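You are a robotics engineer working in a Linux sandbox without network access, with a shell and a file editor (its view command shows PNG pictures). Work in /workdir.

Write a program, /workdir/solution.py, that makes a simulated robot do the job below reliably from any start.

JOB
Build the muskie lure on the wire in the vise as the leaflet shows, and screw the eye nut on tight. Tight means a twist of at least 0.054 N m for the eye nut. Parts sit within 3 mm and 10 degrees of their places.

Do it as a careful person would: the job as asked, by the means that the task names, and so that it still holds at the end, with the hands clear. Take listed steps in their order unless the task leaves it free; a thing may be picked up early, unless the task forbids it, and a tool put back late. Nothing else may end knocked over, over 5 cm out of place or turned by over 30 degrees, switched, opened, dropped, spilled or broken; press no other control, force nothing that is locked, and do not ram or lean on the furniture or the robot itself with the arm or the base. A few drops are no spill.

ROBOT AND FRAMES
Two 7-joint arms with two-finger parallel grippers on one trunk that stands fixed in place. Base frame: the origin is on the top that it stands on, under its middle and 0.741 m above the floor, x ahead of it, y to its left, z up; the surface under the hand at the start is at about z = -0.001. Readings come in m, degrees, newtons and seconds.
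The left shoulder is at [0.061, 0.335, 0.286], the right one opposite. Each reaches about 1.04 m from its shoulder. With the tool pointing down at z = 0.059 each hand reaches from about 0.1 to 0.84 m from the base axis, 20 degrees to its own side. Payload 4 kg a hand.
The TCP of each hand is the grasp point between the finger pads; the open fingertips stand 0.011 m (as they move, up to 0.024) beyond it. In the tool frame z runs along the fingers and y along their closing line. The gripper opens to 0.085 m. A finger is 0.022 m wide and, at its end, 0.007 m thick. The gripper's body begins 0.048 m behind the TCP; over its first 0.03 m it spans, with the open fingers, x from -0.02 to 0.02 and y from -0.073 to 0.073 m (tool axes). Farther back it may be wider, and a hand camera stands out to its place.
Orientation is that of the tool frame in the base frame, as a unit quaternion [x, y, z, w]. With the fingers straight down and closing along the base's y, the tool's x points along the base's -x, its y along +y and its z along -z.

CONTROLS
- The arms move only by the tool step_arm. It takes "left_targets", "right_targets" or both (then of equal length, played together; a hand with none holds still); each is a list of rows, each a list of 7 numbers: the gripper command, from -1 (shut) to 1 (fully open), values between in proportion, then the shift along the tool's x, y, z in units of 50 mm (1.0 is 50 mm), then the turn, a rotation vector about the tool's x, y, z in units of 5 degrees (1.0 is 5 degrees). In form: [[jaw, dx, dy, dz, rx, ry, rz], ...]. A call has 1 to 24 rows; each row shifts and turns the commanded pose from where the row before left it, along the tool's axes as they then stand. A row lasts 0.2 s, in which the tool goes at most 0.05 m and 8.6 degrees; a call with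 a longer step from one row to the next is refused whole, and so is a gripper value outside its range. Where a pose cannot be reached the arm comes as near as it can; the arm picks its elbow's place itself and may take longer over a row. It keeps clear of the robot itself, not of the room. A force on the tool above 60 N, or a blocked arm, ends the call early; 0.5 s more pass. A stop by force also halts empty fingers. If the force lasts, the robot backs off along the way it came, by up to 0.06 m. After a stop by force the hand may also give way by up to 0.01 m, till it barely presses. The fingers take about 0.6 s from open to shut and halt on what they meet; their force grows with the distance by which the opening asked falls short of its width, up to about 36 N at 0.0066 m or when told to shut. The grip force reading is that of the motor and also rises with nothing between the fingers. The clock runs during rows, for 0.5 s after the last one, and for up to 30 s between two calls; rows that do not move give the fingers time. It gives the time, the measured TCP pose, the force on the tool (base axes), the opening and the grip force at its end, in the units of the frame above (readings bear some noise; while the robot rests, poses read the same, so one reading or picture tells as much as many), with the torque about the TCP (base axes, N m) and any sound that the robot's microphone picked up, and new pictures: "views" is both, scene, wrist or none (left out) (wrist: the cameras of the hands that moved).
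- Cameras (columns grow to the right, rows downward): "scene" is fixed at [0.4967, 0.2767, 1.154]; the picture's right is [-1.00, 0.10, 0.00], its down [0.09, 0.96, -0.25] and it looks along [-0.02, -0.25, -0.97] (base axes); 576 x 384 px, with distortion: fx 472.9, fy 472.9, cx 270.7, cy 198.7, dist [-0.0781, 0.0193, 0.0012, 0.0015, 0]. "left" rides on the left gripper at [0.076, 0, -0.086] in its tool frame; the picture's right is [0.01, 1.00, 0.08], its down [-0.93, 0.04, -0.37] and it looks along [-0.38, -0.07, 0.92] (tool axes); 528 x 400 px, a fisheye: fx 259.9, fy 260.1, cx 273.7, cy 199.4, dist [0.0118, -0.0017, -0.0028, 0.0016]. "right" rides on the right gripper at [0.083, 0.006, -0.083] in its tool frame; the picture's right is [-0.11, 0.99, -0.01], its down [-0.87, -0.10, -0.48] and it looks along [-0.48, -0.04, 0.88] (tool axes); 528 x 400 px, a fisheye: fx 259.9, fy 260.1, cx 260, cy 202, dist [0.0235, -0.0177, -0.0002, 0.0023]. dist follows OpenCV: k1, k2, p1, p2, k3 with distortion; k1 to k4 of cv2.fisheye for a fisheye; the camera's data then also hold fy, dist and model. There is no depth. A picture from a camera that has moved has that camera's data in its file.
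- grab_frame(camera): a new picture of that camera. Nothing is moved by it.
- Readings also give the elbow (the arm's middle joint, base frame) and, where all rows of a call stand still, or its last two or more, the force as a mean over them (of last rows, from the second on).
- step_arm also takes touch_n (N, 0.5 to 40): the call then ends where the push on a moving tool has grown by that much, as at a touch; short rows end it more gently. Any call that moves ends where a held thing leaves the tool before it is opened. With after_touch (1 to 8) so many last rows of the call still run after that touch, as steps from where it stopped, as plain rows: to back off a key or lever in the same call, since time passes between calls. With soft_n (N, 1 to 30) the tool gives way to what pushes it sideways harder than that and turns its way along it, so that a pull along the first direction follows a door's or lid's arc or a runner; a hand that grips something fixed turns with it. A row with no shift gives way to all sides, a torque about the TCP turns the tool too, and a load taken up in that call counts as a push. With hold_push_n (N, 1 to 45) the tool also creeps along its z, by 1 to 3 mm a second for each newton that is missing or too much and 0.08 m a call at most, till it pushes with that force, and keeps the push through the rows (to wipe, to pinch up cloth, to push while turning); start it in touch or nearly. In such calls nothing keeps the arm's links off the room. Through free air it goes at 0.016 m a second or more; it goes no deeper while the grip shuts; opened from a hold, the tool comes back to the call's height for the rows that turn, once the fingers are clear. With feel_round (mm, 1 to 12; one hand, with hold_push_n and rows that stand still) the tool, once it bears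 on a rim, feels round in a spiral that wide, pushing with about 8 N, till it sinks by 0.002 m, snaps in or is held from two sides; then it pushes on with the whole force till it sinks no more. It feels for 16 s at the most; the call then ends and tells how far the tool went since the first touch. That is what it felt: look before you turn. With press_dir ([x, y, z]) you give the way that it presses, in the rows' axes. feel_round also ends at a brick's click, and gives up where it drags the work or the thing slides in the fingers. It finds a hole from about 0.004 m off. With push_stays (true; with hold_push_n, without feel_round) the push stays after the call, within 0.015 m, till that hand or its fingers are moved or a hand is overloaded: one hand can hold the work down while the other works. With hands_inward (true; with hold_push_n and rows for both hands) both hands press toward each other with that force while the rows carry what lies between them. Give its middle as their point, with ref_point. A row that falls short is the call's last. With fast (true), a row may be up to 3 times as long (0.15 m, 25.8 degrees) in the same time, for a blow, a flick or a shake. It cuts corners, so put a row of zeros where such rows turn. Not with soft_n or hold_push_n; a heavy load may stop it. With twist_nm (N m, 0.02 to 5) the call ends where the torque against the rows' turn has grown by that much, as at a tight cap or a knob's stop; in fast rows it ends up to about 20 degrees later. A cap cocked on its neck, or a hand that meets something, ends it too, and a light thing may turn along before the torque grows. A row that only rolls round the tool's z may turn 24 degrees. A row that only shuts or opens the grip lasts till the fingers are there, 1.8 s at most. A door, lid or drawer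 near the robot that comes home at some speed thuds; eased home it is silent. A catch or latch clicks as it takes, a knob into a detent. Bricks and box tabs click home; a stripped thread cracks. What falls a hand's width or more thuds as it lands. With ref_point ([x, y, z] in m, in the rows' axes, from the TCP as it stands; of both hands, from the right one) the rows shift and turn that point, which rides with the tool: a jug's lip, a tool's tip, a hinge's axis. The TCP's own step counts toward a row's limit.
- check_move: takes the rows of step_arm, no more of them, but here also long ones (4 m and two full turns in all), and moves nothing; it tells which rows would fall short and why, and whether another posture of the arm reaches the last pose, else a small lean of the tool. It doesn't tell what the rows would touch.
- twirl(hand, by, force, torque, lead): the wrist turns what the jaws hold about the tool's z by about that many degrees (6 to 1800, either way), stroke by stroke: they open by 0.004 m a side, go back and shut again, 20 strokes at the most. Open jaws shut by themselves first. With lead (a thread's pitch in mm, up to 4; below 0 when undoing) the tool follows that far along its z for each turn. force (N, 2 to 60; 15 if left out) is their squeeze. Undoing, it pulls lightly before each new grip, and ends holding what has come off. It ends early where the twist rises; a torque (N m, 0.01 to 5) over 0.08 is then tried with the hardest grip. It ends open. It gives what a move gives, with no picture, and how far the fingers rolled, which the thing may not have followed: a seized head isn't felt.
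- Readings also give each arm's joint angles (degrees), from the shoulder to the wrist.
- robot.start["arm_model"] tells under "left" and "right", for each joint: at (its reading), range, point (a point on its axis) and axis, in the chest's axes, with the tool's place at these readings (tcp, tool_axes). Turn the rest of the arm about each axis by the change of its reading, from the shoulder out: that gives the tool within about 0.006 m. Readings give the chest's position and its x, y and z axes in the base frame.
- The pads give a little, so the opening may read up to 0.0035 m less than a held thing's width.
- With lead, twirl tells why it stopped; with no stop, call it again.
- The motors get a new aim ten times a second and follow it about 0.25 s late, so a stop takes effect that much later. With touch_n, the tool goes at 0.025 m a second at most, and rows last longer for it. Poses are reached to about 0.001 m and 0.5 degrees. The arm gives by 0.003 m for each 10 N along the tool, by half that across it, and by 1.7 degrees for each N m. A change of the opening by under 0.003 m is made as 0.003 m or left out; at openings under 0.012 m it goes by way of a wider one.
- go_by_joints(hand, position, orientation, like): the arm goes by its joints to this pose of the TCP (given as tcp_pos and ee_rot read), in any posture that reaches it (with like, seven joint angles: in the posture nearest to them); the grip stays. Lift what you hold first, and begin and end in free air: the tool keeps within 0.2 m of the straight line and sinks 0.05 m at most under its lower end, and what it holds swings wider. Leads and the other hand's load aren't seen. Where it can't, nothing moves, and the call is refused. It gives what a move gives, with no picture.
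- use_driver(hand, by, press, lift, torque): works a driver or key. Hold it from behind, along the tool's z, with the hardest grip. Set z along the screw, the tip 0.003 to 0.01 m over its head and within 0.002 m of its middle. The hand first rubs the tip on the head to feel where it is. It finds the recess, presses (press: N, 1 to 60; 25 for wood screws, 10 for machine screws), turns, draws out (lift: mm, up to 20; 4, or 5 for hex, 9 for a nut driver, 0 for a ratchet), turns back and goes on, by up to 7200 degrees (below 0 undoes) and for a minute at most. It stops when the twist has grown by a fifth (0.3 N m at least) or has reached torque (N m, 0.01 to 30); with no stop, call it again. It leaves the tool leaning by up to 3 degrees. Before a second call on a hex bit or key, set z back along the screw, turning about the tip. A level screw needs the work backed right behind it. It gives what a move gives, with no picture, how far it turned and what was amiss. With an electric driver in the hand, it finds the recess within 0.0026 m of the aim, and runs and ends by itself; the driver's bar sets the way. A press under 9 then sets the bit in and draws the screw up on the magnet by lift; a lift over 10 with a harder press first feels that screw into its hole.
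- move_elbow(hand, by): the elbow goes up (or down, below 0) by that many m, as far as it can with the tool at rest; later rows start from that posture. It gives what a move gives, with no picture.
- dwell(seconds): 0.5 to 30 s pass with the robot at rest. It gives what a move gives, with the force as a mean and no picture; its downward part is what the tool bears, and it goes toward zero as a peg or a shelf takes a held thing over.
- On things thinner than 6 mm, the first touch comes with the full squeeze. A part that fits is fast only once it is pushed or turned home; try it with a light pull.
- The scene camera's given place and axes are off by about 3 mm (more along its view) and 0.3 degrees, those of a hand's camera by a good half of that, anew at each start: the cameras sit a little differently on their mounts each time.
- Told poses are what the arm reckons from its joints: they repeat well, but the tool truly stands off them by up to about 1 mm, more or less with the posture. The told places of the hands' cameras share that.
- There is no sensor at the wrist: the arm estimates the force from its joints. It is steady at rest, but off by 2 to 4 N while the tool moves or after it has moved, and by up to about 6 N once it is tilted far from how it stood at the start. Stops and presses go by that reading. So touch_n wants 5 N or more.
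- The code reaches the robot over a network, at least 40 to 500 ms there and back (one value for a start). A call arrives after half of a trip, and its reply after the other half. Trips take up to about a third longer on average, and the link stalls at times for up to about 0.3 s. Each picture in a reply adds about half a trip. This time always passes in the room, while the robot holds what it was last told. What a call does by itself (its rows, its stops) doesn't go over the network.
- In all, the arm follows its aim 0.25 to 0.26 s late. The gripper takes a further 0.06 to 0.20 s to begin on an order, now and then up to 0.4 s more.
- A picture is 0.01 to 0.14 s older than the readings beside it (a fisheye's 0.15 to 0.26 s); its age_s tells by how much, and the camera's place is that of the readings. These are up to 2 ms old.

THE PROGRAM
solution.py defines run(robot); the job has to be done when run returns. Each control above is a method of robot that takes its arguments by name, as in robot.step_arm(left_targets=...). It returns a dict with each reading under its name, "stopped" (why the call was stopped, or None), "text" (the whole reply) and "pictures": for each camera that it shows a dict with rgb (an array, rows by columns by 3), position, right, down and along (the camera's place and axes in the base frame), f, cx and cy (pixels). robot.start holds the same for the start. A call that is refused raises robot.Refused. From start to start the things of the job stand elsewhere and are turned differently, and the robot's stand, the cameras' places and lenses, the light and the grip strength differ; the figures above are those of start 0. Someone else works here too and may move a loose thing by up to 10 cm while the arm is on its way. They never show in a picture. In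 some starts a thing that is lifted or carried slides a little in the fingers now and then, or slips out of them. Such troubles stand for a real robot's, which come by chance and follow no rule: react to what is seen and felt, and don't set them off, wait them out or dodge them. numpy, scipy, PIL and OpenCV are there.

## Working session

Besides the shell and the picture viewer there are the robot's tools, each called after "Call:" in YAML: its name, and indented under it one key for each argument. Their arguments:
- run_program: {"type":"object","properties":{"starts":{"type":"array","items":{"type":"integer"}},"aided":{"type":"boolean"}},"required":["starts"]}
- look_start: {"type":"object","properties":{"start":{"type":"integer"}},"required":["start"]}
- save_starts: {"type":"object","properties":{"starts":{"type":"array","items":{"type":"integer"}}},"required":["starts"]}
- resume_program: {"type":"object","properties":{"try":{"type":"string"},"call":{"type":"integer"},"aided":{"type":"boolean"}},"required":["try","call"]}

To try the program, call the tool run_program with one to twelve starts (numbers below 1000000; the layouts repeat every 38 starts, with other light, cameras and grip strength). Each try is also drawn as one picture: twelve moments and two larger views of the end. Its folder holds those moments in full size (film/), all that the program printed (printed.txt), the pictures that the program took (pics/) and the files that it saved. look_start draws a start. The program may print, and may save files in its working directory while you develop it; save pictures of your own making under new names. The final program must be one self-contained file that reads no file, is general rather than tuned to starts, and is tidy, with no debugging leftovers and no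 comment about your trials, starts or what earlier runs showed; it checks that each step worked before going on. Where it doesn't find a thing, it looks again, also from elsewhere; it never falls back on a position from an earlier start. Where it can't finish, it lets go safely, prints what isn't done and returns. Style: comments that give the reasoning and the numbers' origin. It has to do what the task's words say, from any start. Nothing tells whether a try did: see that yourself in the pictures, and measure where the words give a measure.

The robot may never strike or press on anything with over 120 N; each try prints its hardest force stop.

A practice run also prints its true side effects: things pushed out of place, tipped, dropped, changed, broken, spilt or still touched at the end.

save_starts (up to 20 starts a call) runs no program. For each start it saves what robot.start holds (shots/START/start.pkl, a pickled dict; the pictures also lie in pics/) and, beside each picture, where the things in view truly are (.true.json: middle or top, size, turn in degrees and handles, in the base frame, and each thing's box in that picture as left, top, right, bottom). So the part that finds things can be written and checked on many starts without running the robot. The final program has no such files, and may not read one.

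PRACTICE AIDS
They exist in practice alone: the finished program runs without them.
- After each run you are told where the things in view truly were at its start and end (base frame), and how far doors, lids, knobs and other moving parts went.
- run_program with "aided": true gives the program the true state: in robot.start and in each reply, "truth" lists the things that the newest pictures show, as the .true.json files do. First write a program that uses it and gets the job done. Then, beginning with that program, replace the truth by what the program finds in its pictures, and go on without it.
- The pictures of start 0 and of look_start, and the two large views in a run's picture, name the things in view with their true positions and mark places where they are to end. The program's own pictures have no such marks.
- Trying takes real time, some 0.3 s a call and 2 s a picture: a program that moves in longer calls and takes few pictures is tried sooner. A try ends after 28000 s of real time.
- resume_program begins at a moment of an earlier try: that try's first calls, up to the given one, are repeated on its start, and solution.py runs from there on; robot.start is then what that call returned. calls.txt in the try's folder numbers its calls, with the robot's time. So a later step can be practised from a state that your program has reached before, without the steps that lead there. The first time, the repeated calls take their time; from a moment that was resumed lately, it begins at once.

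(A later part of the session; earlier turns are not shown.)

```bash
cd /workdir && wc -l src/* && cat src/1_geometry.py src/2_things.py
```

```text
  236 src/1_geometry.py
  149 src/2_things.py
  212 src/3_vision.py
  148 src/4_bench.py
  176 src/5_parts.py
  399 src/6_arm.py
  230 src/7_plan.py
  339 src/8_job.py
 1889 total
"""Build the muskie lure on the wire in the vise and screw the eye nut on tight."""
import copy
import itertools
from collections import Counter
from dataclasses import dataclass
from functools import cached_property
from typing import NamedTuple

import cv2
import numpy as np
from numpy.linalg import inv, norm
from scipy.spatial.transform import Rotation

MM = 0.001
UP = np.array([0.0, 0.0, 1.0])


class Trouble(Exception):
    """A step did not work; the message says what was seen or felt."""


class NoWay(Trouble):
    """An arm can't get to a place, and has not moved."""


# ---------------------------------------------------------------- geometry
# Poses are 4 x 4 matrices, lengths are metres and angles degrees.

def frame(place=(0, 0, 0), axes=np.eye(3)):
    pose = np.eye(4)
    pose[:3, :3], pose[:3, 3] = axes, place
    return pose


def shift(x=0.0, y=0.0, z=0.0):
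    return frame((x, y, z))


def turn(axis, degrees):
    """A turn about "x", "y" or "z"; an array of angles gives a stack of poses."""
    i, j = {"x": (1, 2), "y": (2, 0), "z": (0, 1)}[axis]
    cos, sin = np.cos(np.radians(degrees)), np.sin(np.radians(degrees))
    pose = np.zeros(np.shape(degrees) + (4, 4)) + np.eye(4)
    pose[..., i, i], pose[..., j, j], pose[..., j, i], pose[..., i, j] = cos, cos, sin, -sin
    return pose


def scaled(pose, size):
    return pose @ np.diag([size, size, size, 1])


def apply(pose, points):
    return np.asarray(points) @ pose[:3, :3].T + pose[:3, 3]


def unit(vectors):
    return vectors / (norm(vectors, axis=-1, keepdims=True) + 1e-12)


def turn_between(first, second):
    """Rotation vector in degrees from one pose to another, in the first one's axes."""
    return Rotation.from_matrix(first[:3, :3].T @ second[:3, :3]).as_rotvec(degrees=True)


def are_close(first, second, metres, degrees):
    return norm((first - second)[:3, 3]) < metres and norm(turn_between(first, second)) < degrees


def bearing(vector):
    return np.degrees(np.arctan2(vector[1], vector[0]))


def lean_of(pose):
    return np.degrees(np.arccos(np.clip(pose[2, 2], -1, 1)))


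def pointing(heading, tilt):
    """Tool axes with a level closing line: the camera is on the side of `heading`, and
    the fingers swing from straight down towards that side by `tilt`."""
    return turn("z", heading) @ turn("x", 180) @ turn("y", tilt)


def box(x, y, z):
    """The matrix that maps the cube [-1, 1]^3 onto a box. Each span is in millimetres,
    either (from, to) or a half width."""
    spans = MM * np.array([(-s, s) if np.isscalar(s) else s for s in (x, y, z)], float)
    return frame(spans.mean(axis=1), np.diag(np.ptp(spans, axis=1) / 2))


def beam(start, end, half_width):
    """A box of square section from one point to another."""
    along = np.subtract(end, start)
    across = unit(np.cross(along, (0.01, 0, 1)))
    axes = [half_width * across, half_width * np.cross(unit(along), across), along / 2]
    return frame(np.add(start, end) / 2, np.transpose(axes))


def post(radius, heights):
    """Four boxes that make an eight-sided post."""
    return turn("z", [0, 45, 90, 135]) @ box(radius, radius * np.tan(np.pi / 8), heights)


def grown(boxes, margin):
    boxes = np.array(boxes)
    boxes[..., :3, :3] *= 1 + margin / norm(boxes[..., :3, :3], axis=-2, keepdims=True)
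    return boxes


def corners(one_box):
    return apply(one_box, list(itertools.product((-1, 1), repeat=3)))


def heights_of(boxes):
    """The lowest and the highest level of each box."""
    half = abs(boxes[:, 2, :3]).sum(axis=1)
    return boxes[:, 2, 3] - half, boxes[:, 2, 3] + half


def gap(first, second):
    """Least clearance between two sets of boxes by the separating axis test: never more
    than the true distance, and negative where they overlap."""
    edges_a, edges_b = first[:, :3, :3].swapaxes(1, 2), second[:, :3, :3].swapaxes(1, 2)
    apart = first[:, None, :3, 3] - second[None, :, :3, 3]
    # A ball round each first box rules most pairs out cheaply; gaps over 5 cm never matter.
    outside = abs(np.einsum("abk,bjk->abj", apart, unit(edges_b))) - norm(edges_b, axis=-1)
    rough = norm(np.maximum(outside, 0), axis=-1) - norm(edges_a, axis=(1, 2))[:, None]
    i, j = np.nonzero(rough < 0.05)
    a, b = edges_a[i], edges_b[j]
    crossed = np.cross(unit(a)[:, :, None], unit(b)[:, None]).reshape(-1, 9, 3) + 1e-7
    axes = unit(np.concatenate([a, b, crossed], axis=1))
    reach = abs(axes @ np.concatenate([a, b], axis=1).swapaxes(1, 2)).sum(axis=-1)
    return (abs(axes @ apart[i, j, :, None])[..., 0] - reach).max(axis=-1).min(initial=0.05)


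def hidden(points, eye, boxes):
    """Whether a box lies on the line from the eye to each point."""
    behind = False
    for to_cube in inv(boxes):
        start = apply(to_cube, eye)
        way = apply(to_cube, points) - start + 1e-9
        enter, leave = (-np.sign(way) - start) / way, (np.sign(way) - start) / way
        behind = behind | (enter.max(axis=-1, initial=0) < leave.min(axis=-1, initial=1))
    return behind


# ---------------------------------------------------------------- the robot's shape
# The chain of robot.start["arm_model"] in closed form: the joints turn alternately about
# z and y, and the two arms mirror each other.
SIDE = {"left": 1, "right": -1}
JOINT_SIGNS = {"left": np.array([-1, 1, 1, 1, 1, 1, 1]), "right": np.array([1, 1, -1, 1, -1, 1, -1])}
JOINT_LOW = np.array([-175, -126, -175, 2, -175, -117, -175])
JOINT_HIGH = np.array([175, 126, 175, 145, 175, 117, 175])
SHOULDER = {hand: np.array([0.06, 0.33 * side, 0.2859]) for hand, side in SIDE.items()}
UPPER_ARM, FOREARM, WRIST_TO_TCP = 0.42076, 0.31436, 0.3096
SHOULDER_OFFSET, ELBOW_OFFSET = 0.01175, 0.01275


def forward(hand, joints):
    """The tool's pose and the places of the elbow and the wrist."""
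    q, side = joints * JOINT_SIGNS[hand], SIDE[hand]
    about_z, about_y = turn("z", q + [0, 0, 0, 0, 0, 0, 180]), turn("y", q)
    elbow = (frame(SHOULDER[hand]) @ about_z[0] @ about_y[1]
             @ shift(0, side * SHOULDER_OFFSET, UPPER_ARM) @ about_z[2])
    wrist = elbow @ about_y[3] @ shift(0, -side * ELBOW_OFFSET, FOREARM)
    tool = wrist @ about_z[4] @ about_y[5] @ about_z[6] @ shift(z=WRIST_TO_TCP)
    return tool, elbow[:3, 3], wrist[:3, 3]


def postures(hand, tool, swivels=(0, 15, -15, 35, -35, 60, -60)):
    """Joint angles that reach a pose, one row for each swivel of the upper arm away from
    the wrist's bearing and each bend of the wrist; rows out of reach hold NaN."""
    side = SIDE[hand]
    wrist = apply(tool, (0, 0, -WRIST_TO_TCP)) - SHOULDER[hand]
    q1 = bearing(wrist) + np.repeat(swivels, 2)
    bend = np.tile((1, -1), len(swivels))
    v = wrist @ turn("z", q1)[:, :3, :3] - (0, side * SHOULDER_OFFSET, 0)
    square = (v ** 2).sum(axis=1) + UPPER_ARM ** 2 - FOREARM ** 2 - ELBOW_OFFSET ** 2
    with np.errstate(invalid="ignore"):
        q2 = np.degrees(np.arctan2(v[:, 0], v[:, 2])
                        - np.arccos(square / (2 * UPPER_ARM * np.hypot(v[:, 0], v[:, 2]))))
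        u = np.einsum("ni,nij->nj", v, turn("y", q2)[:, :3, :3]) - (0, 0, UPPER_ARM)
        q4 = np.degrees(np.arccos(u[:, 2] / FOREARM))
    q3 = np.degrees(np.arctan2(u[:, 1], u[:, 0])
                    + np.arctan2(side * ELBOW_OFFSET, FOREARM * np.sin(np.radians(q4))))
    m = (turn("z", q1) @ turn("y", q2) @ turn("z", q3) @ turn("y", q4)).swapaxes(1, 2) @ tool
    q5 = np.degrees(np.arctan2(bend * m[:, 1, 2], bend * m[:, 0, 2]))
    q6 = bend * np.degrees(np.arccos(np.clip(m[:, 2, 2], -1, 1)))
    q7 = np.degrees(np.arctan2(bend * m[:, 2, 1], -bend * m[:, 2, 0])) - 180
    return (np.stack([q1, q2, q3, q4, q5, q6, q7], axis=1) * JOINT_SIGNS[hand] + 180) % 360 - 180


def joint_room(joints):
    """Degrees to the nearest joint limit or to a straight wrist, where rows follow badly."""
    room = np.minimum(joints - JOINT_LOW, JOINT_HIGH - joints).min(axis=-1)
    return np.nan_to_num(np.minimum(room, abs(joints[..., 5]) - 5), nan=-180)


def fingertip(opening):
    """How far the tips stand beyond the TCP: the linkage's arc from 11 mm open to 24 mm shut."""
    return 0.024 - 10 * (opening / 2 - 0.0063) ** 2


def finger_boxes(opening):
    """Two pads, then their backs, joints and knuckles, in the tool frame."""
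    y, z = opening / 2 / MM, fingertip(opening) / MM
    finger = [box(11, (y, y + 7.5), (z - 37.5, z)),
              box(8, (y + 7, y + 14), (z - 40, z - 8)),
              box(20, (y + 1, y + 33), (z - 62, z - 38)),
              box(20, (6, 56 + 0.4 * y), (-78, z - 55))]
    return np.array([mirror @ piece for piece in finger for mirror in turn("z", [0, 180])])


# Palm, neck, body, plug, camera, its bracket and the wrist module, as the hands see each other.
HAND_BOXES = np.array([box(20, 40, (-78, -48)), box(32, 40, (-100, -78)), box(38, 38, (-310, -100)),
                       box((-58, -30), 18, (-120, -81)), box((62, 104), 22, (-120, -76)),
                       box((36, 90), 20, (-137, -116)), box((0, 80), 46, (-172, -137))])
# The trunk's foot, bracket, pole and head, which the cameras show between the arms.
TRUNK_BOXES = np.array([*post(52, (0, 100)), box((-120, 72), 40, (100, 125)),
                        beam((0, 0, 0.11), (-0.2, 0, 0.99), 0.025), box((-280, -50), 130, (620, 950))])
COLUMN_BOXES = np.array([shift(*place[:2]) @ piece for place in SHOULDER.values()
                         for piece in (box(50, 50, (0, 350)), box(62, 62, (-10, 8)))])


def hand_boxes(opening):
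    """The hand in the tool frame; all but the fingers' ends keeps a little extra room."""
    fingers = finger_boxes(opening)
    return np.vstack([fingers[:4], grown(fingers[4:], 1.5 * MM), grown(HAND_BOXES, 3 * MM)])


def link_boxes(hand, elbow, wrist):
    """Upper arm and forearm: tubes of 46 mm radius and a little play."""
    upper, fore = unit(elbow - SHOULDER[hand]), unit(wrist - elbow)
    return np.array([beam(SHOULDER[hand] + 0.12 * upper, elbow + 0.05 * upper, 0.052),
                     beam(elbow - 0.03 * fore, wrist + 0.045 * fore, 0.052)])


# ---------------------------------------------------------------- the things' shapes
# Millimetres at nominal size, read off rectified close-ups. A shape is a list of groups of
# like colour; a group is a list of convex pieces, and a piece is a cloud of points.

def lathe(*profile):
    """Points of a body turned about z, from (radius, height) pairs."""
    around = np.radians(np.arange(0, 360, 15))
    return MM * np.array([(r * np.cos(a), r * np.sin(a), z) for r, z in profile for a in around])


SEAT_HEIGHT, WIRE_HEIGHT, WIRE_RADIUS = 43, 211, 1.5
VISE_FOOT, VISE_TABS = box(35, 30, (0, 10)), box(57, 12, (0, 4))
VISE_BOXES = np.array([VISE_FOOT, VISE_TABS, box(52, 4.5, (0, 7)),      # with the tabs' bolts
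                       box(14, 12, (0, 31)), box(7, 33, (0, 26)),       # jaws and clamp screw
                       box(9, 7, (0, SEAT_HEIGHT))])                    # the wire's eye and stop
WIRE_BOX = box(WIRE_RADIUS, WIRE_RADIUS, (0, WIRE_HEIGHT))
VISE_SHAPE = [[corners(VISE_FOOT), corners(VISE_TABS)], [lathe((6.5, SEAT_HEIGHT - 2), (6.5, SEAT_HEIGHT))]]
BOARD_BOX = box(84.5, 74.5, (0, 14))
# One peg is tall; a board's outline does not tell its ends apart, so both may be.
PEG_BOXES = np.array([shift(MM * x, MM * y) @ box(1.5, 1.5, (0, 43 if x * y < 0 else 22))
                      for x in (-45, 45) for y in (-40, 40)])
LEAFLET_BOX = turn("x", 60) @ box(207, (0, 300), 1)   # origin: middle of its lower edge
LEAFLET_STAND = box(190, (75, 195), (0, 130))
BOARD_SHAPE, LEAFLET_SHAPE = [[corners(BOARD_BOX)]], [[corners(LEAFLET_BOX)]]


@dataclass(eq=False)
class Kind:
    """A kind of part. Its origin is the lower mouth of its bore, and z runs up the wire."""
    name: str
    shape: list
    tint: tuple         # log(red / green) and log(blue / green), less those of the table's wood
    width: float        # between the pads
    pinches: list       # (x, z) at which the pads take it; all but the first are for tight corners
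    rests: list         # leans at which it can lie, the usual one first: about y, or a propeller's x
    best_tilt: float    # of the tool, with the part upright
    across: tuple = (1, 1, 0)   # how much of a closing line along its x, y and z outlasts the squeeze
    reversible: bool = False    # whether both its ends are alike
    mouth: float = 3.4          # radius of the bore's countersink

    @cached_property
    def points(self):
        return np.vstack(self.shape[0])

    @cached_property
    def height(self):
        return self.points[:, 2].max()

    @cached_property
    def length(self):
        return np.ptp(self.points, axis=0).max()

    @cached_property
    def hull(self):
        return box(*np.transpose([self.points.min(axis=0), self.points.max(axis=0)]) / MM)

    @cached_property
    def is_flat(self):
        return self.across[0] < 1

    def face(self, upper):
        """The shape of a flat end: its rim and the countersink."""
        if self is NUT:
            return []
        z = self.height * upper
        return [[self.points[np.isclose(self.points[:, 2], z)]], [lathe((self.mouth, z / MM))]]


@dataclass(eq=False)
class Part:
    kind: Kind
    pose: np.ndarray
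    size: float

    def moved_by(self, move):
        return Part(self.kind, move @ self.pose, self.size)

    def spun(self, degrees):
        return Part(self.kind, self.pose @ turn("z", degrees), self.size)

    def pinch(self, number=0):
        x, z = self.kind.pinches[number]
        return apply(self.model, (MM * x, 0, MM * z))

    @property
    def model(self):
        return scaled(self.pose, self.size)

    @property
    def middle(self):
        return apply(self.model, self.kind.height / 2 * UP)

    @property
    def points(self):
        return apply(self.model, self.kind.points)

    @property
    def bottom(self):
        return self.points[:, 2].min()

    @property
    def hull(self):
        return self.model @ self.kind.hull

    @property
    def width(self):
        return MM * self.kind.width * self.size

    @property
    def is_propped(self):
        """Whether it leans on something."""
        return min(abs(lean_of(self.pose) - lean) for lean in self.kind.rests) > 4


def bead(radius, height):
    return [[lathe(*((radius * (1 - 0.23 * t * t), height * (1 + t) / 2) for t in np.linspace(-1, 1, 5)))]]


def propeller(reach, breadth):
    """A hub and two flat oval blades, pitched against each other."""
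    oval = lathe((1, -0.4), (1, 0.4)) * ((reach - 4) / 2, breadth / 2, 1)
    blade = shift(MM * (reach + 4) / 2, 0, 6 * MM) @ turn("x", 25)
    return [[lathe((6, 0), (6, 12)), apply(blade, oval), apply(turn("z", 180) @ blade, oval)]]


EYE = shift(z=20.5 * MM) @ turn("y", 90)
NUT_SHAPE = [[lathe((7, 0), (7, 11)), apply(EYE, lathe((11, -2), (11, 2)))],
             [apply(EYE, lathe((4.8, -0.1), (4.8, 0.1)))]]   # the second group is its hole
NUT_MOUTH = 2.4   # how far it sinks onto the tip before its thread begins
BRASS = (0.03, -0.35)
# At 25 degrees of tilt the wire passes between the palm and the camera, so a part can be led
# down it, and the camera looks into the bore. The tall body shows its foot only to an upright
# tool. The nut lies flat, and the quarter turn is shared between taking it and setting it on.
GREEN_BEAD = Kind("green bead", bead(8.4, 14), (-0.6, -0.05), 16.8, [(0, 7), (0, 11)], [0, 90], 25, reversible=True)
BRASS_BEAD = Kind("brass bead", bead(7.3, 11), BRASS, 14.6, [(0, 5.5), (0, 9)], [0, 90], 25, reversible=True)
COPPER_PROPELLER = Kind("copper propeller", propeller(26, 14), (0.3, -0.2), 12,
                        [(0, 6)], [0, 81, 99], 25, across=(0.4, 1, 1), reversible=True)
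STEEL_PROPELLER = Kind("steel propeller", propeller(38, 18), (-0.13, 0.1), 12,
                       [(0, 6)], [0, 81, 99], 25, across=(0.4, 1, 1), reversible=True)
BODY = Kind("spotted body", [[lathe((6, 0), (9.7, 12), (12.4, 26), (14.2, 40), (15, 55), (14, 70))]],
            (0, -0.8), 30, [(0, 58), (0, 40)], [0, 83, 180], 0, mouth=4.2)
HEAD = Kind("red head", [[lathe((14.2, 0), (15, 7), (13.9, 16), (10.9, 24), (6.7, 30))]],
            (0.85, 0), 30, [(0, 7), (0, 13)], [0, 104, 180], 15, mouth=4.2)
NUT = Kind("eye nut", NUT_SHAPE, BRASS, 22, [(0, 20.5), (0, 6)], [103, 0], -65, across=(0, 1, 0.9))
PROPELLERS = COPPER_PROPELLER, STEEL_PROPELLER
# The leaflet's steps 2 to 9, from the bottom up.
LURE = [GREEN_BEAD, COPPER_PROPELLER, BRASS_BEAD, BODY, BRASS_BEAD, HEAD, STEEL_PROPELLER, NUT]
```

```bash
cd /workdir && cat src/6_arm.py
```

```text
# ---------------------------------------------------------------- moving an arm
OPEN = 0.085
OVER_PARTS = 0.095   # the body, standing on a board, is the tallest loose thing
STRAINED = 10        # cost of a move by a joint's limit or with a swinging wrist; easy ones cost 0 to 3


def way_cost(start, goal):
    return abs(goal - start).max() / 120


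class Arm:
    """One arm. `scene` holds the newest readings and knows what is in the way."""

    def __init__(self, scene, hand):
        self.scene, self.hand = scene, hand
        self.jaw = 1.0
        self.mount_error = np.eye(4)
        self.camera = None    # pose of the camera in the tool frame
        self.held = None      # a Part, with its pose in the tool frame
        self.rest = None      # joint angles at which it is out of the other arm's way

    def reading(self, name):
        return np.array(self.scene.readings[f"{self.hand}_{name}"])

    @property
    def pose(self):
        return frame(self.reading("tcp_pos"), Rotation.from_quat(self.reading("ee_rot")).as_matrix())

    @property
    def joints(self):
        return self.reading("joint angles")

    @property
    def opening(self):
        return float(self.reading("opening"))

    @property
    def parked(self):
        return abs(self.joints - self.rest)[:4].max() < 10

    @property
    def outfit(self):
        """The hand's boxes and its load's, in the tool frame."""
        return np.array([*hand_boxes(self.opening), *([self.held.hull] if self.held else [])])

    @property
    def pad_corners(self):
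        return np.vstack([corners(pad) for pad in self.pose @ finger_boxes(self.opening)[:2]])

    def boxes(self, joints):
        tool, elbow, wrist = forward(self.hand, joints)
        return np.vstack([tool @ hand_boxes(self.opening), link_boxes(self.hand, elbow, wrist)])

    def obstacles(self, **options):
        """What is in the way once the other arm has parked."""
        other = self.scene.other(self)
        return np.vstack([self.scene.obstacles(**options), other.boxes(other.rest)])

    # ---- straight moves

    def rows(self, goals, step=0.04):
        """Rows from the measured pose through `goals`. Starting from the measured pose makes up
        for whatever the last move fell short."""
        rows, start = [], self.pose
        for goal in goals:
            way, swing = (goal - start)[:3, 3], turn_between(start, goal)
            count = int(max(norm(way) / step, norm(swing) / 8)) + 1
            for k in range(count):
                axes = start[:3, :3] @ Rotation.from_rotvec(swing * k / count, degrees=True).as_matrix()
                rows.append([self.jaw, *(way @ axes / count / 0.05).tolist(), *(swing / count / 5).tolist()])
            start = goal
        return rows

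    def still(self, count):
        return [[self.jaw, 0, 0, 0, 0, 0, 0]] * count

    def play(self, rows, **options):
        """Gives the last reply. Only a guarded move may end early."""
        for first in range(0, len(rows), 24):
            reply = self.scene.call("step_arm", **{f"{self.hand}_targets": rows[first:first + 24]}, **options)
            if reply["stopped"] and "touch_n" not in options:
                raise Trouble(f"the {self.hand} arm was stopped: {reply['stopped']}")
            if reply["stopped"]:
                break
        return reply

    def move(self, *goals, step=0.03):
        self.play(self.rows(goals, step))

    def feel_to(self, goal, step=0.004, newtons=7):
        """Move slowly; tells whether something was touched on the way."""
        return bool(self.play(self.rows([goal], step), touch_n=newtons)["stopped"])

    def ease_to(self, goal):
        """Sink in tiny steps; tells whether the hand landed on something. The arm gives half a
        millimetre to a newton and its readings show that, so 2 mm of lag is a touch of 4 N, finer
        than the force estimate and too light to shift a part in the fingers."""
        start = self.pose[2, 3]
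        rows = self.rows([goal], step=1.3 * MM)
        for done, row in enumerate(rows, 1):
            self.play([row])
            lag = self.pose[2, 3] - start - (goal[2, 3] - start) * done / len(rows)
            if lag > 2 * MM:
                self.move(shift(z=lag) @ self.pose)
                return True
        return False

    def grip(self, opening):
        self.jaw = float(np.clip(2 * opening / OPEN - 1, -1, 1))
        self.scene.call("step_arm", **{f"{self.hand}_targets": self.still(2)})

    def let_go(self):
        self.grip(self.opening + 0.008)
        self.held = None

    def view(self, reply):
        return View(reply["pictures"][self.hand], self.pose, self.opening, self.mount_error)

    def look(self):
        """A picture is a quarter of a second old, so the hand rests first."""
        return self.view(self.play(self.still(2), views="wrist"))

    # ---- choosing postures

    def reach(self, poses, hand, obstacles):
        """How awkward it is to go through `poses` by straight moves, and the joint angles to begin
        with. The cost is infinite where the arm falls short or would touch something."""
        options = np.array([postures(self.hand, pose) for pose in poses])
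        room = joint_room(options).min(axis=0)
        sweeps = np.nan_to_num(abs(np.diff(options, axis=0))).max(axis=(0, 2), initial=0)
        costs = np.maximum(25 - room, 0) / 8 + abs(options[0, :, 2]) / 25 + sweeps / 40
        costs += STRAINED * ((room < 5) | (sweeps > 60))
        usable = [k for k in np.argsort(costs) if room[k] > 2 and sweeps[k] < 120]
        clearance, tops = np.inf, heights_of(obstacles)[1]
        for pose in poses[::-1] if usable else []:
            # What lies wholly under the hand, as the surface that it picks from, does not count.
            clearance = min(clearance, gap(pose @ hand, obstacles[tops > heights_of(pose @ hand)[0].min()]))
            if clearance < 0.5 * MM:
                return np.inf, None
        for k in usable:
            links = np.vstack([link_boxes(self.hand, *forward(self.hand, q)[1:]) for q in options[:, k]])
            if gap(links, obstacles[1:]) > 0.005:
                return costs[k] + 8 * np.exp(-clearance / 0.004), options[0, k]
        return np.inf, None

    def viewpoint(self, eye, target):
        """Cost and joint angles for looking from `eye` at `target`, over the fingers."""
        wanted = apply(frame(axes=self.camera[:3, :3]) @ turn("x", 8), UP)
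        obstacles, best = self.obstacles(in_transit=True), (np.inf, None)
        for heading, tilt in itertools.product(range(0, 360, 20), range(-15, 76, 15)):
            tool = pointing(heading, tilt)
            off = np.degrees(np.arccos(min(unit(target - eye) @ apply(tool, wanted), 1)))
            if off < 25:
                tool[:3, 3] = eye - apply(tool, self.camera[:3, 3])
                cost, joints = self.reach([tool], grown(hand_boxes(OPEN), 0.012), obstacles)
                if joints is not None and cost + off / 15 + way_cost(self.joints, joints) < best[0]:
                    best = cost + off / 15 + way_cost(self.joints, joints), joints
        return best

    # ---- long moves

    def route(self, start, goal):
        """Joint angles from `start` to `goal` with straight legs in joint space between them, or None."""
        other = self.scene.other(self)
        obstacles = np.vstack([self.scene.obstacles(in_transit=True), other.boxes(other.joints)])
        hand = self.outfit

        def clearances(joints):
            tool, elbow, wrist = forward(self.hand, joints)
            return gap(tool @ hand, obstacles), gap(link_boxes(self.hand, elbow, wrist), obstacles[1:])

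        def free(a, b, room):
            steps = np.linspace(a, b, int(abs(a - b).max() / 1.5) + 2)
            for joints in (*steps[4::8], *steps):
                from_end = min(abs(joints - start).max(), abs(joints - goal).max())
                share = min(from_end / 40, 1)   # the hand needs less room while it leaves or nears an end
                if (clearances(joints) < slack * (1 - share, 1) + (share * room, 0)).any():
                    return False
            return True

        slack = np.minimum(clearances(start), 0) - 2 * MM   # the boxes are generous, so they may overlap now
        if free(start, goal, 0.02):
            return [start, goal]
        # Try detours that raise the upper arm and the forearm: short ones, wilder ones, then tighter ones.
        random = self.scene.random
        for room, wild in itertools.product((0.02, 0.005), (5, 15, 30, 50)):
            shares = np.sort(random.random((150, 2, 1)) ** [[2], [0.5]], axis=1)
            vias = start + shares * (goal - start) + wild * random.normal(size=(150, 2, 7)) * (1, .3, .3, .5, 1, 1, 1)
            vias -= random.random((150, 1, 7)) * (0, 20, 0, 35, 0, 0, 0)
            routes = [[start, *pair, goal] for pair in np.clip(vias, JOINT_LOW + 8, JOINT_HIGH - 8)]
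            for route in sorted(routes, key=lambda legs: norm(np.diff(legs, axis=0), axis=1).sum()):
                if all(free(a, b, room) for a, b in itertools.pairwise(route)):
                    return route
        return None

    def travel(self, goal):
        """go_by_joints may stray on a long way, so it gets short pieces. Where it refuses one,
        rows trace the same path."""
        route = self.route(self.joints, goal)
        if route is None and self.rest is not None:   # from high up, most places are easy to get to
            legs = self.route(self.joints, self.rest), self.route(self.rest, goal)
            route = all(legs) and legs[0] + legs[1][1:]
        if not route:
            raise NoWay(f"the {self.hand} arm finds no free way")
        for a, b in itertools.pairwise(route):
            stops = np.linspace(a, b, int(abs(a - b).max() / (35 if self.held else 50)) + 2)
            for last, joints in itertools.pairwise(stops):
                tool = forward(self.hand, joints)[0]
                try:
                    reply = self.scene.call("go_by_joints", hand=self.hand, position=tool[:3, 3].tolist(),
                                          orientation=Rotation.from_matrix(tool[:3, :3]).as_quat().tolist(),
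                                          like=joints.tolist())
                except self.scene.robot.Refused:
                    self.move(*(forward(self.hand, q)[0] for q in np.linspace(last, joints, 9)[1:]))
                    continue
                if reply["stopped"]:
                    raise Trouble(f"the {self.hand} arm was stopped: {reply['stopped']}")

    def rise(self):
        """Up, till the hand and its load are over all loose things and clear of the wire. A hand
        that reaches under something backs out first."""
        bench, pose = self.scene.bench, self.pose
        lift = bench.table + OVER_PARTS + 0.02 - heights_of(pose @ self.outfit)[0].min()
        if norm(pose[:2, 3] - bench.tip[:2]) < 0.07 and pose[2, 3] > bench.table + SEAT_HEIGHT * MM:
            lift = max(lift, bench.tip[2] + 0.065 - pose[2, 3])
        if lift < 0.005:
            return

        def clearance(start):
            return min(gap(shift(z=z) @ start @ self.outfit, self.scene.obstacles()) for z in np.arange(lift, 0, -0.01))

        backed = pose @ shift(z=-0.04)
        if clearance(pose) < min(clearance(backed), 0) - 2 * MM:
            self.move(backed, step=0.015)
            return self.rise()
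        self.move(shift(z=lift) @ pose, step=0.02)

    def choose_rest(self):
        """The hand high over the other arm's reach, and swung outward as far as the wall allows."""
        options = [np.array([heading * SIDE[self.hand], 12, 0, 40, 0, 95, 0]) * JOINT_SIGNS[self.hand]
                   for heading in range(60, -61, -10)]
        self.rest = max(options, key=lambda joints: gap(self.boxes(joints)[:-2], self.scene.obstacles()))

    def park(self):
        if not self.parked:
            self.travel(self.rest)



# ---------------------------------------------------------------- knowing what is where
UNSEEN = box(2000, 2000, (-500, 190))   # keeps the hands over the leaflet till it has been found
# Rings of places to look down on, as (across, along) the table from the vise, each with how far
# beyond the boards it shows the table. The first holds all that was laid out; a dropped part rolls.
RINGS = [(0.1, [(0.1, -0.3), (0.1, -0.1), (0.1, 0.1), (0.1, 0.3),
                (-0.1, 0.3), (-0.1, 0.1), (-0.1, -0.1), (-0.1, -0.3)]),
         (0.3, [(0, -0.5), (0.3, -0.35), (0.25, 0), (0.3, 0.35), (0, 0.5), (-0.22, 0.2), (-0.22, -0.2)]),
         (0.55, [(0, -0.7), (0.35, -0.6), (0, -0.2), (0, 0.2), (0.35, 0.6), (0, 0.7)])]


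class Scene:
    """The robot's newest readings and all that its cameras have found."""

    def __init__(self, robot):
        self.robot, self.readings = robot, robot.start
        self.arms = {hand: Arm(self, hand) for hand in SIDE}
        self.random = np.random.default_rng(0)
        self.bench = None
        self.loose = []   # parts that lie about
        self.stack = []   # parts on the wire

    def call(self, control, **arguments):
        self.readings = getattr(self.robot, control)(**arguments)
        return self.readings

    def other(self, arm):
        return next(each for each in self.arms.values() if each is not arm)

    def obstacles(self, but=None, in_transit=False):
        """All that an arm must not touch, with the table first."""
        boxes = [*(self.bench.boxes() if self.bench else [UNSEEN]), *TRUNK_BOXES, *COLUMN_BOXES,
                 *(grown(part.hull, MM) for part in self.loose + self.stack if part is not but)]
        if in_transit:
            boxes[0] = shift(z=OVER_PARTS) @ boxes[0]
        return np.array(boxes)

    def place_of(self, number):
        """A part of the lure where it belongs. The leaflet's view from above has the propellers
        along the vise."""
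        height = SEAT_HEIGHT * MM + sum(kind.height for kind in LURE[:number])
        if LURE[number] is NUT:
            height = (WIRE_HEIGHT - NUT_MOUTH) * MM
        return Part(LURE[number], self.bench.vise @ shift(z=height * self.bench.size), self.bench.size)

    def go(self, arm, joints):
        """Only one arm works at a time."""
        self.other(arm).park()
        arm.travel(joints)

    def first_look(self, views, aside):
        """Both hands look inward, back and far ahead from about their starting height. Together
        with the starting views that shows all within reach, and each camera in three rolls."""
        for x, heading, tilt in ((0.40, -90, 0), (0.40, 0, 0), (0.56, 0, 45)):
            for arm in sorted(self.arms.values(), key=lambda arm: arm.pose[1, 3] * SIDE[arm.hand]):
                side = SIDE[arm.hand]
                arm.travel(postures(arm.hand, shift(x, aside * side, 0.44) @ pointing(heading * side, tilt))[0])
                views[arm.hand].append(arm.look())

    def correct_cameras(self, views, errors):
        for hand, arm in self.arms.items():
            arm.mount_error = errors[hand] @ arm.mount_error
            arm.camera = arm.mount_error @ inv(views[hand][0].tool) @ views[hand][0].told
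            for view in views[hand]:
                view.correct(arm.mount_error)

    def look_from(self, arm, eye, target):
        """A list with the view, or an empty one if the arm can't get its camera there."""
        _, joints = arm.viewpoint(eye, target)
        if joints is None:
            return []
        try:
            self.go(arm, joints)
        except NoWay:
            return []
        return [arm.look()]

    def look_down_on(self, ring):
        """Each hand's views from over the wire's height; the better placed arm takes each spot."""
        def cost(arm, spot):
            return arm.viewpoint(spot + 0.37 * UP, spot)[0] + 3 * norm(spot - SHOULDER[arm.hand])

        spots = apply(self.bench.middle, [(*spot, 0) for spot in ring])
        chosen = [min(self.arms.values(), key=lambda arm: cost(arm, spot)) for spot in spots]
        return {arm.hand: [view for spot, best in zip(spots, chosen) if best is arm
                           for view in self.look_from(arm, spot + 0.37 * UP, spot)]
                for arm in sorted(self.arms.values(), key=lambda arm: arm.parked)}

    def look_at_lure(self, number):
        """Two slanting views of a part's place on the wire, from the handiest sides."""
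        target = self.place_of(number).middle
        eyes = [self.bench.tip + apply(turn("z", heading), (0.19, 0, 0.09)) for heading in range(0, 360, 45)]
        options = sorted(itertools.product(self.arms.values(), eyes),
                         key=lambda option: option[0].viewpoint(option[1], target)[0] + 2 * option[0].parked)
        return list(itertools.islice((view for arm, eye in options for view in self.look_from(arm, eye, target)), 2))

    def survey(self):
        """Find the fixed things, how the cameras sit, and the parts."""
        views = {hand: [arm.view(self.robot.start)] for hand, arm in self.arms.items()}
        for aside in (0.16, 0.34):
            self.first_look(views, aside)
            self.correct_cameras(views, {hand: mount_shift(views[hand]) for hand in views})
            bench = Bench(sum(views.values(), []))
            if bench.is_sure:
                break
        else:
            raise Trouble("the vise, the boards or the leaflet are not to be seen")
        self.bench = bench
        self.correct_cameras(views, bench.refine(views))
        for arm in self.arms.values():
            arm.choose_rest()
        for hand, near in self.look_down_on(RINGS[0][1]).items():
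            views[hand] += near
        self.correct_cameras(views, bench.refine(views))
        self.loose = search(sum(views.values(), []), bench, LURE, [], RINGS[0][0])

    def missing(self):
        """Kinds of the parts that are neither on the wire nor known to lie about."""
        return list((Counter(LURE) - Counter(part.kind for part in self.stack + self.loose)).elements())

    def find_parts(self, vacant):
        """Look for all loose parts anew, in ever wider rings, but not where `vacant` ones were."""
        views, found = [], []
        for (margin, ring), enough in zip(RINGS, (0.6, 0.45, 0.3)):
            views += sum(self.look_down_on(ring).values(), [])
            self.loose = found
            found += search(views, self.bench, self.missing(), self.stack + found + vacant, margin)
            # The next one may have slipped onto the wire: the likelier, the more table is without it.
            if LURE[len(self.stack)] in self.missing():
                self.note_if_seated(self.look_at_lure(len(self.stack)), enough)
            if not self.missing():
                return

    def sight_wire(self, views):
        """The wire's tip as these views show it. Each posture of an arm is off by its own
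        millimetre, so the place is taken anew before each approach."""
        share, offset = fit_lure(views, self.bench, self.stack)
        offset = offset * (share > FITS)
        self.bench.vise = shift(*offset[:2]) @ self.bench.vise
        for part in self.stack:
            part.pose = shift(*offset[:2]) @ part.pose
        return self.bench.tip + offset[2] * UP

    def note_if_seated(self, views, enough):
        """Add the next part to the stack if it shows plainly enough in its place; tells whether it does."""
        score, part = fit_on_wire(views, self.place_of(len(self.stack)), self.stack)
        if score > enough:
            self.stack.append(part)
        return score > enough
```

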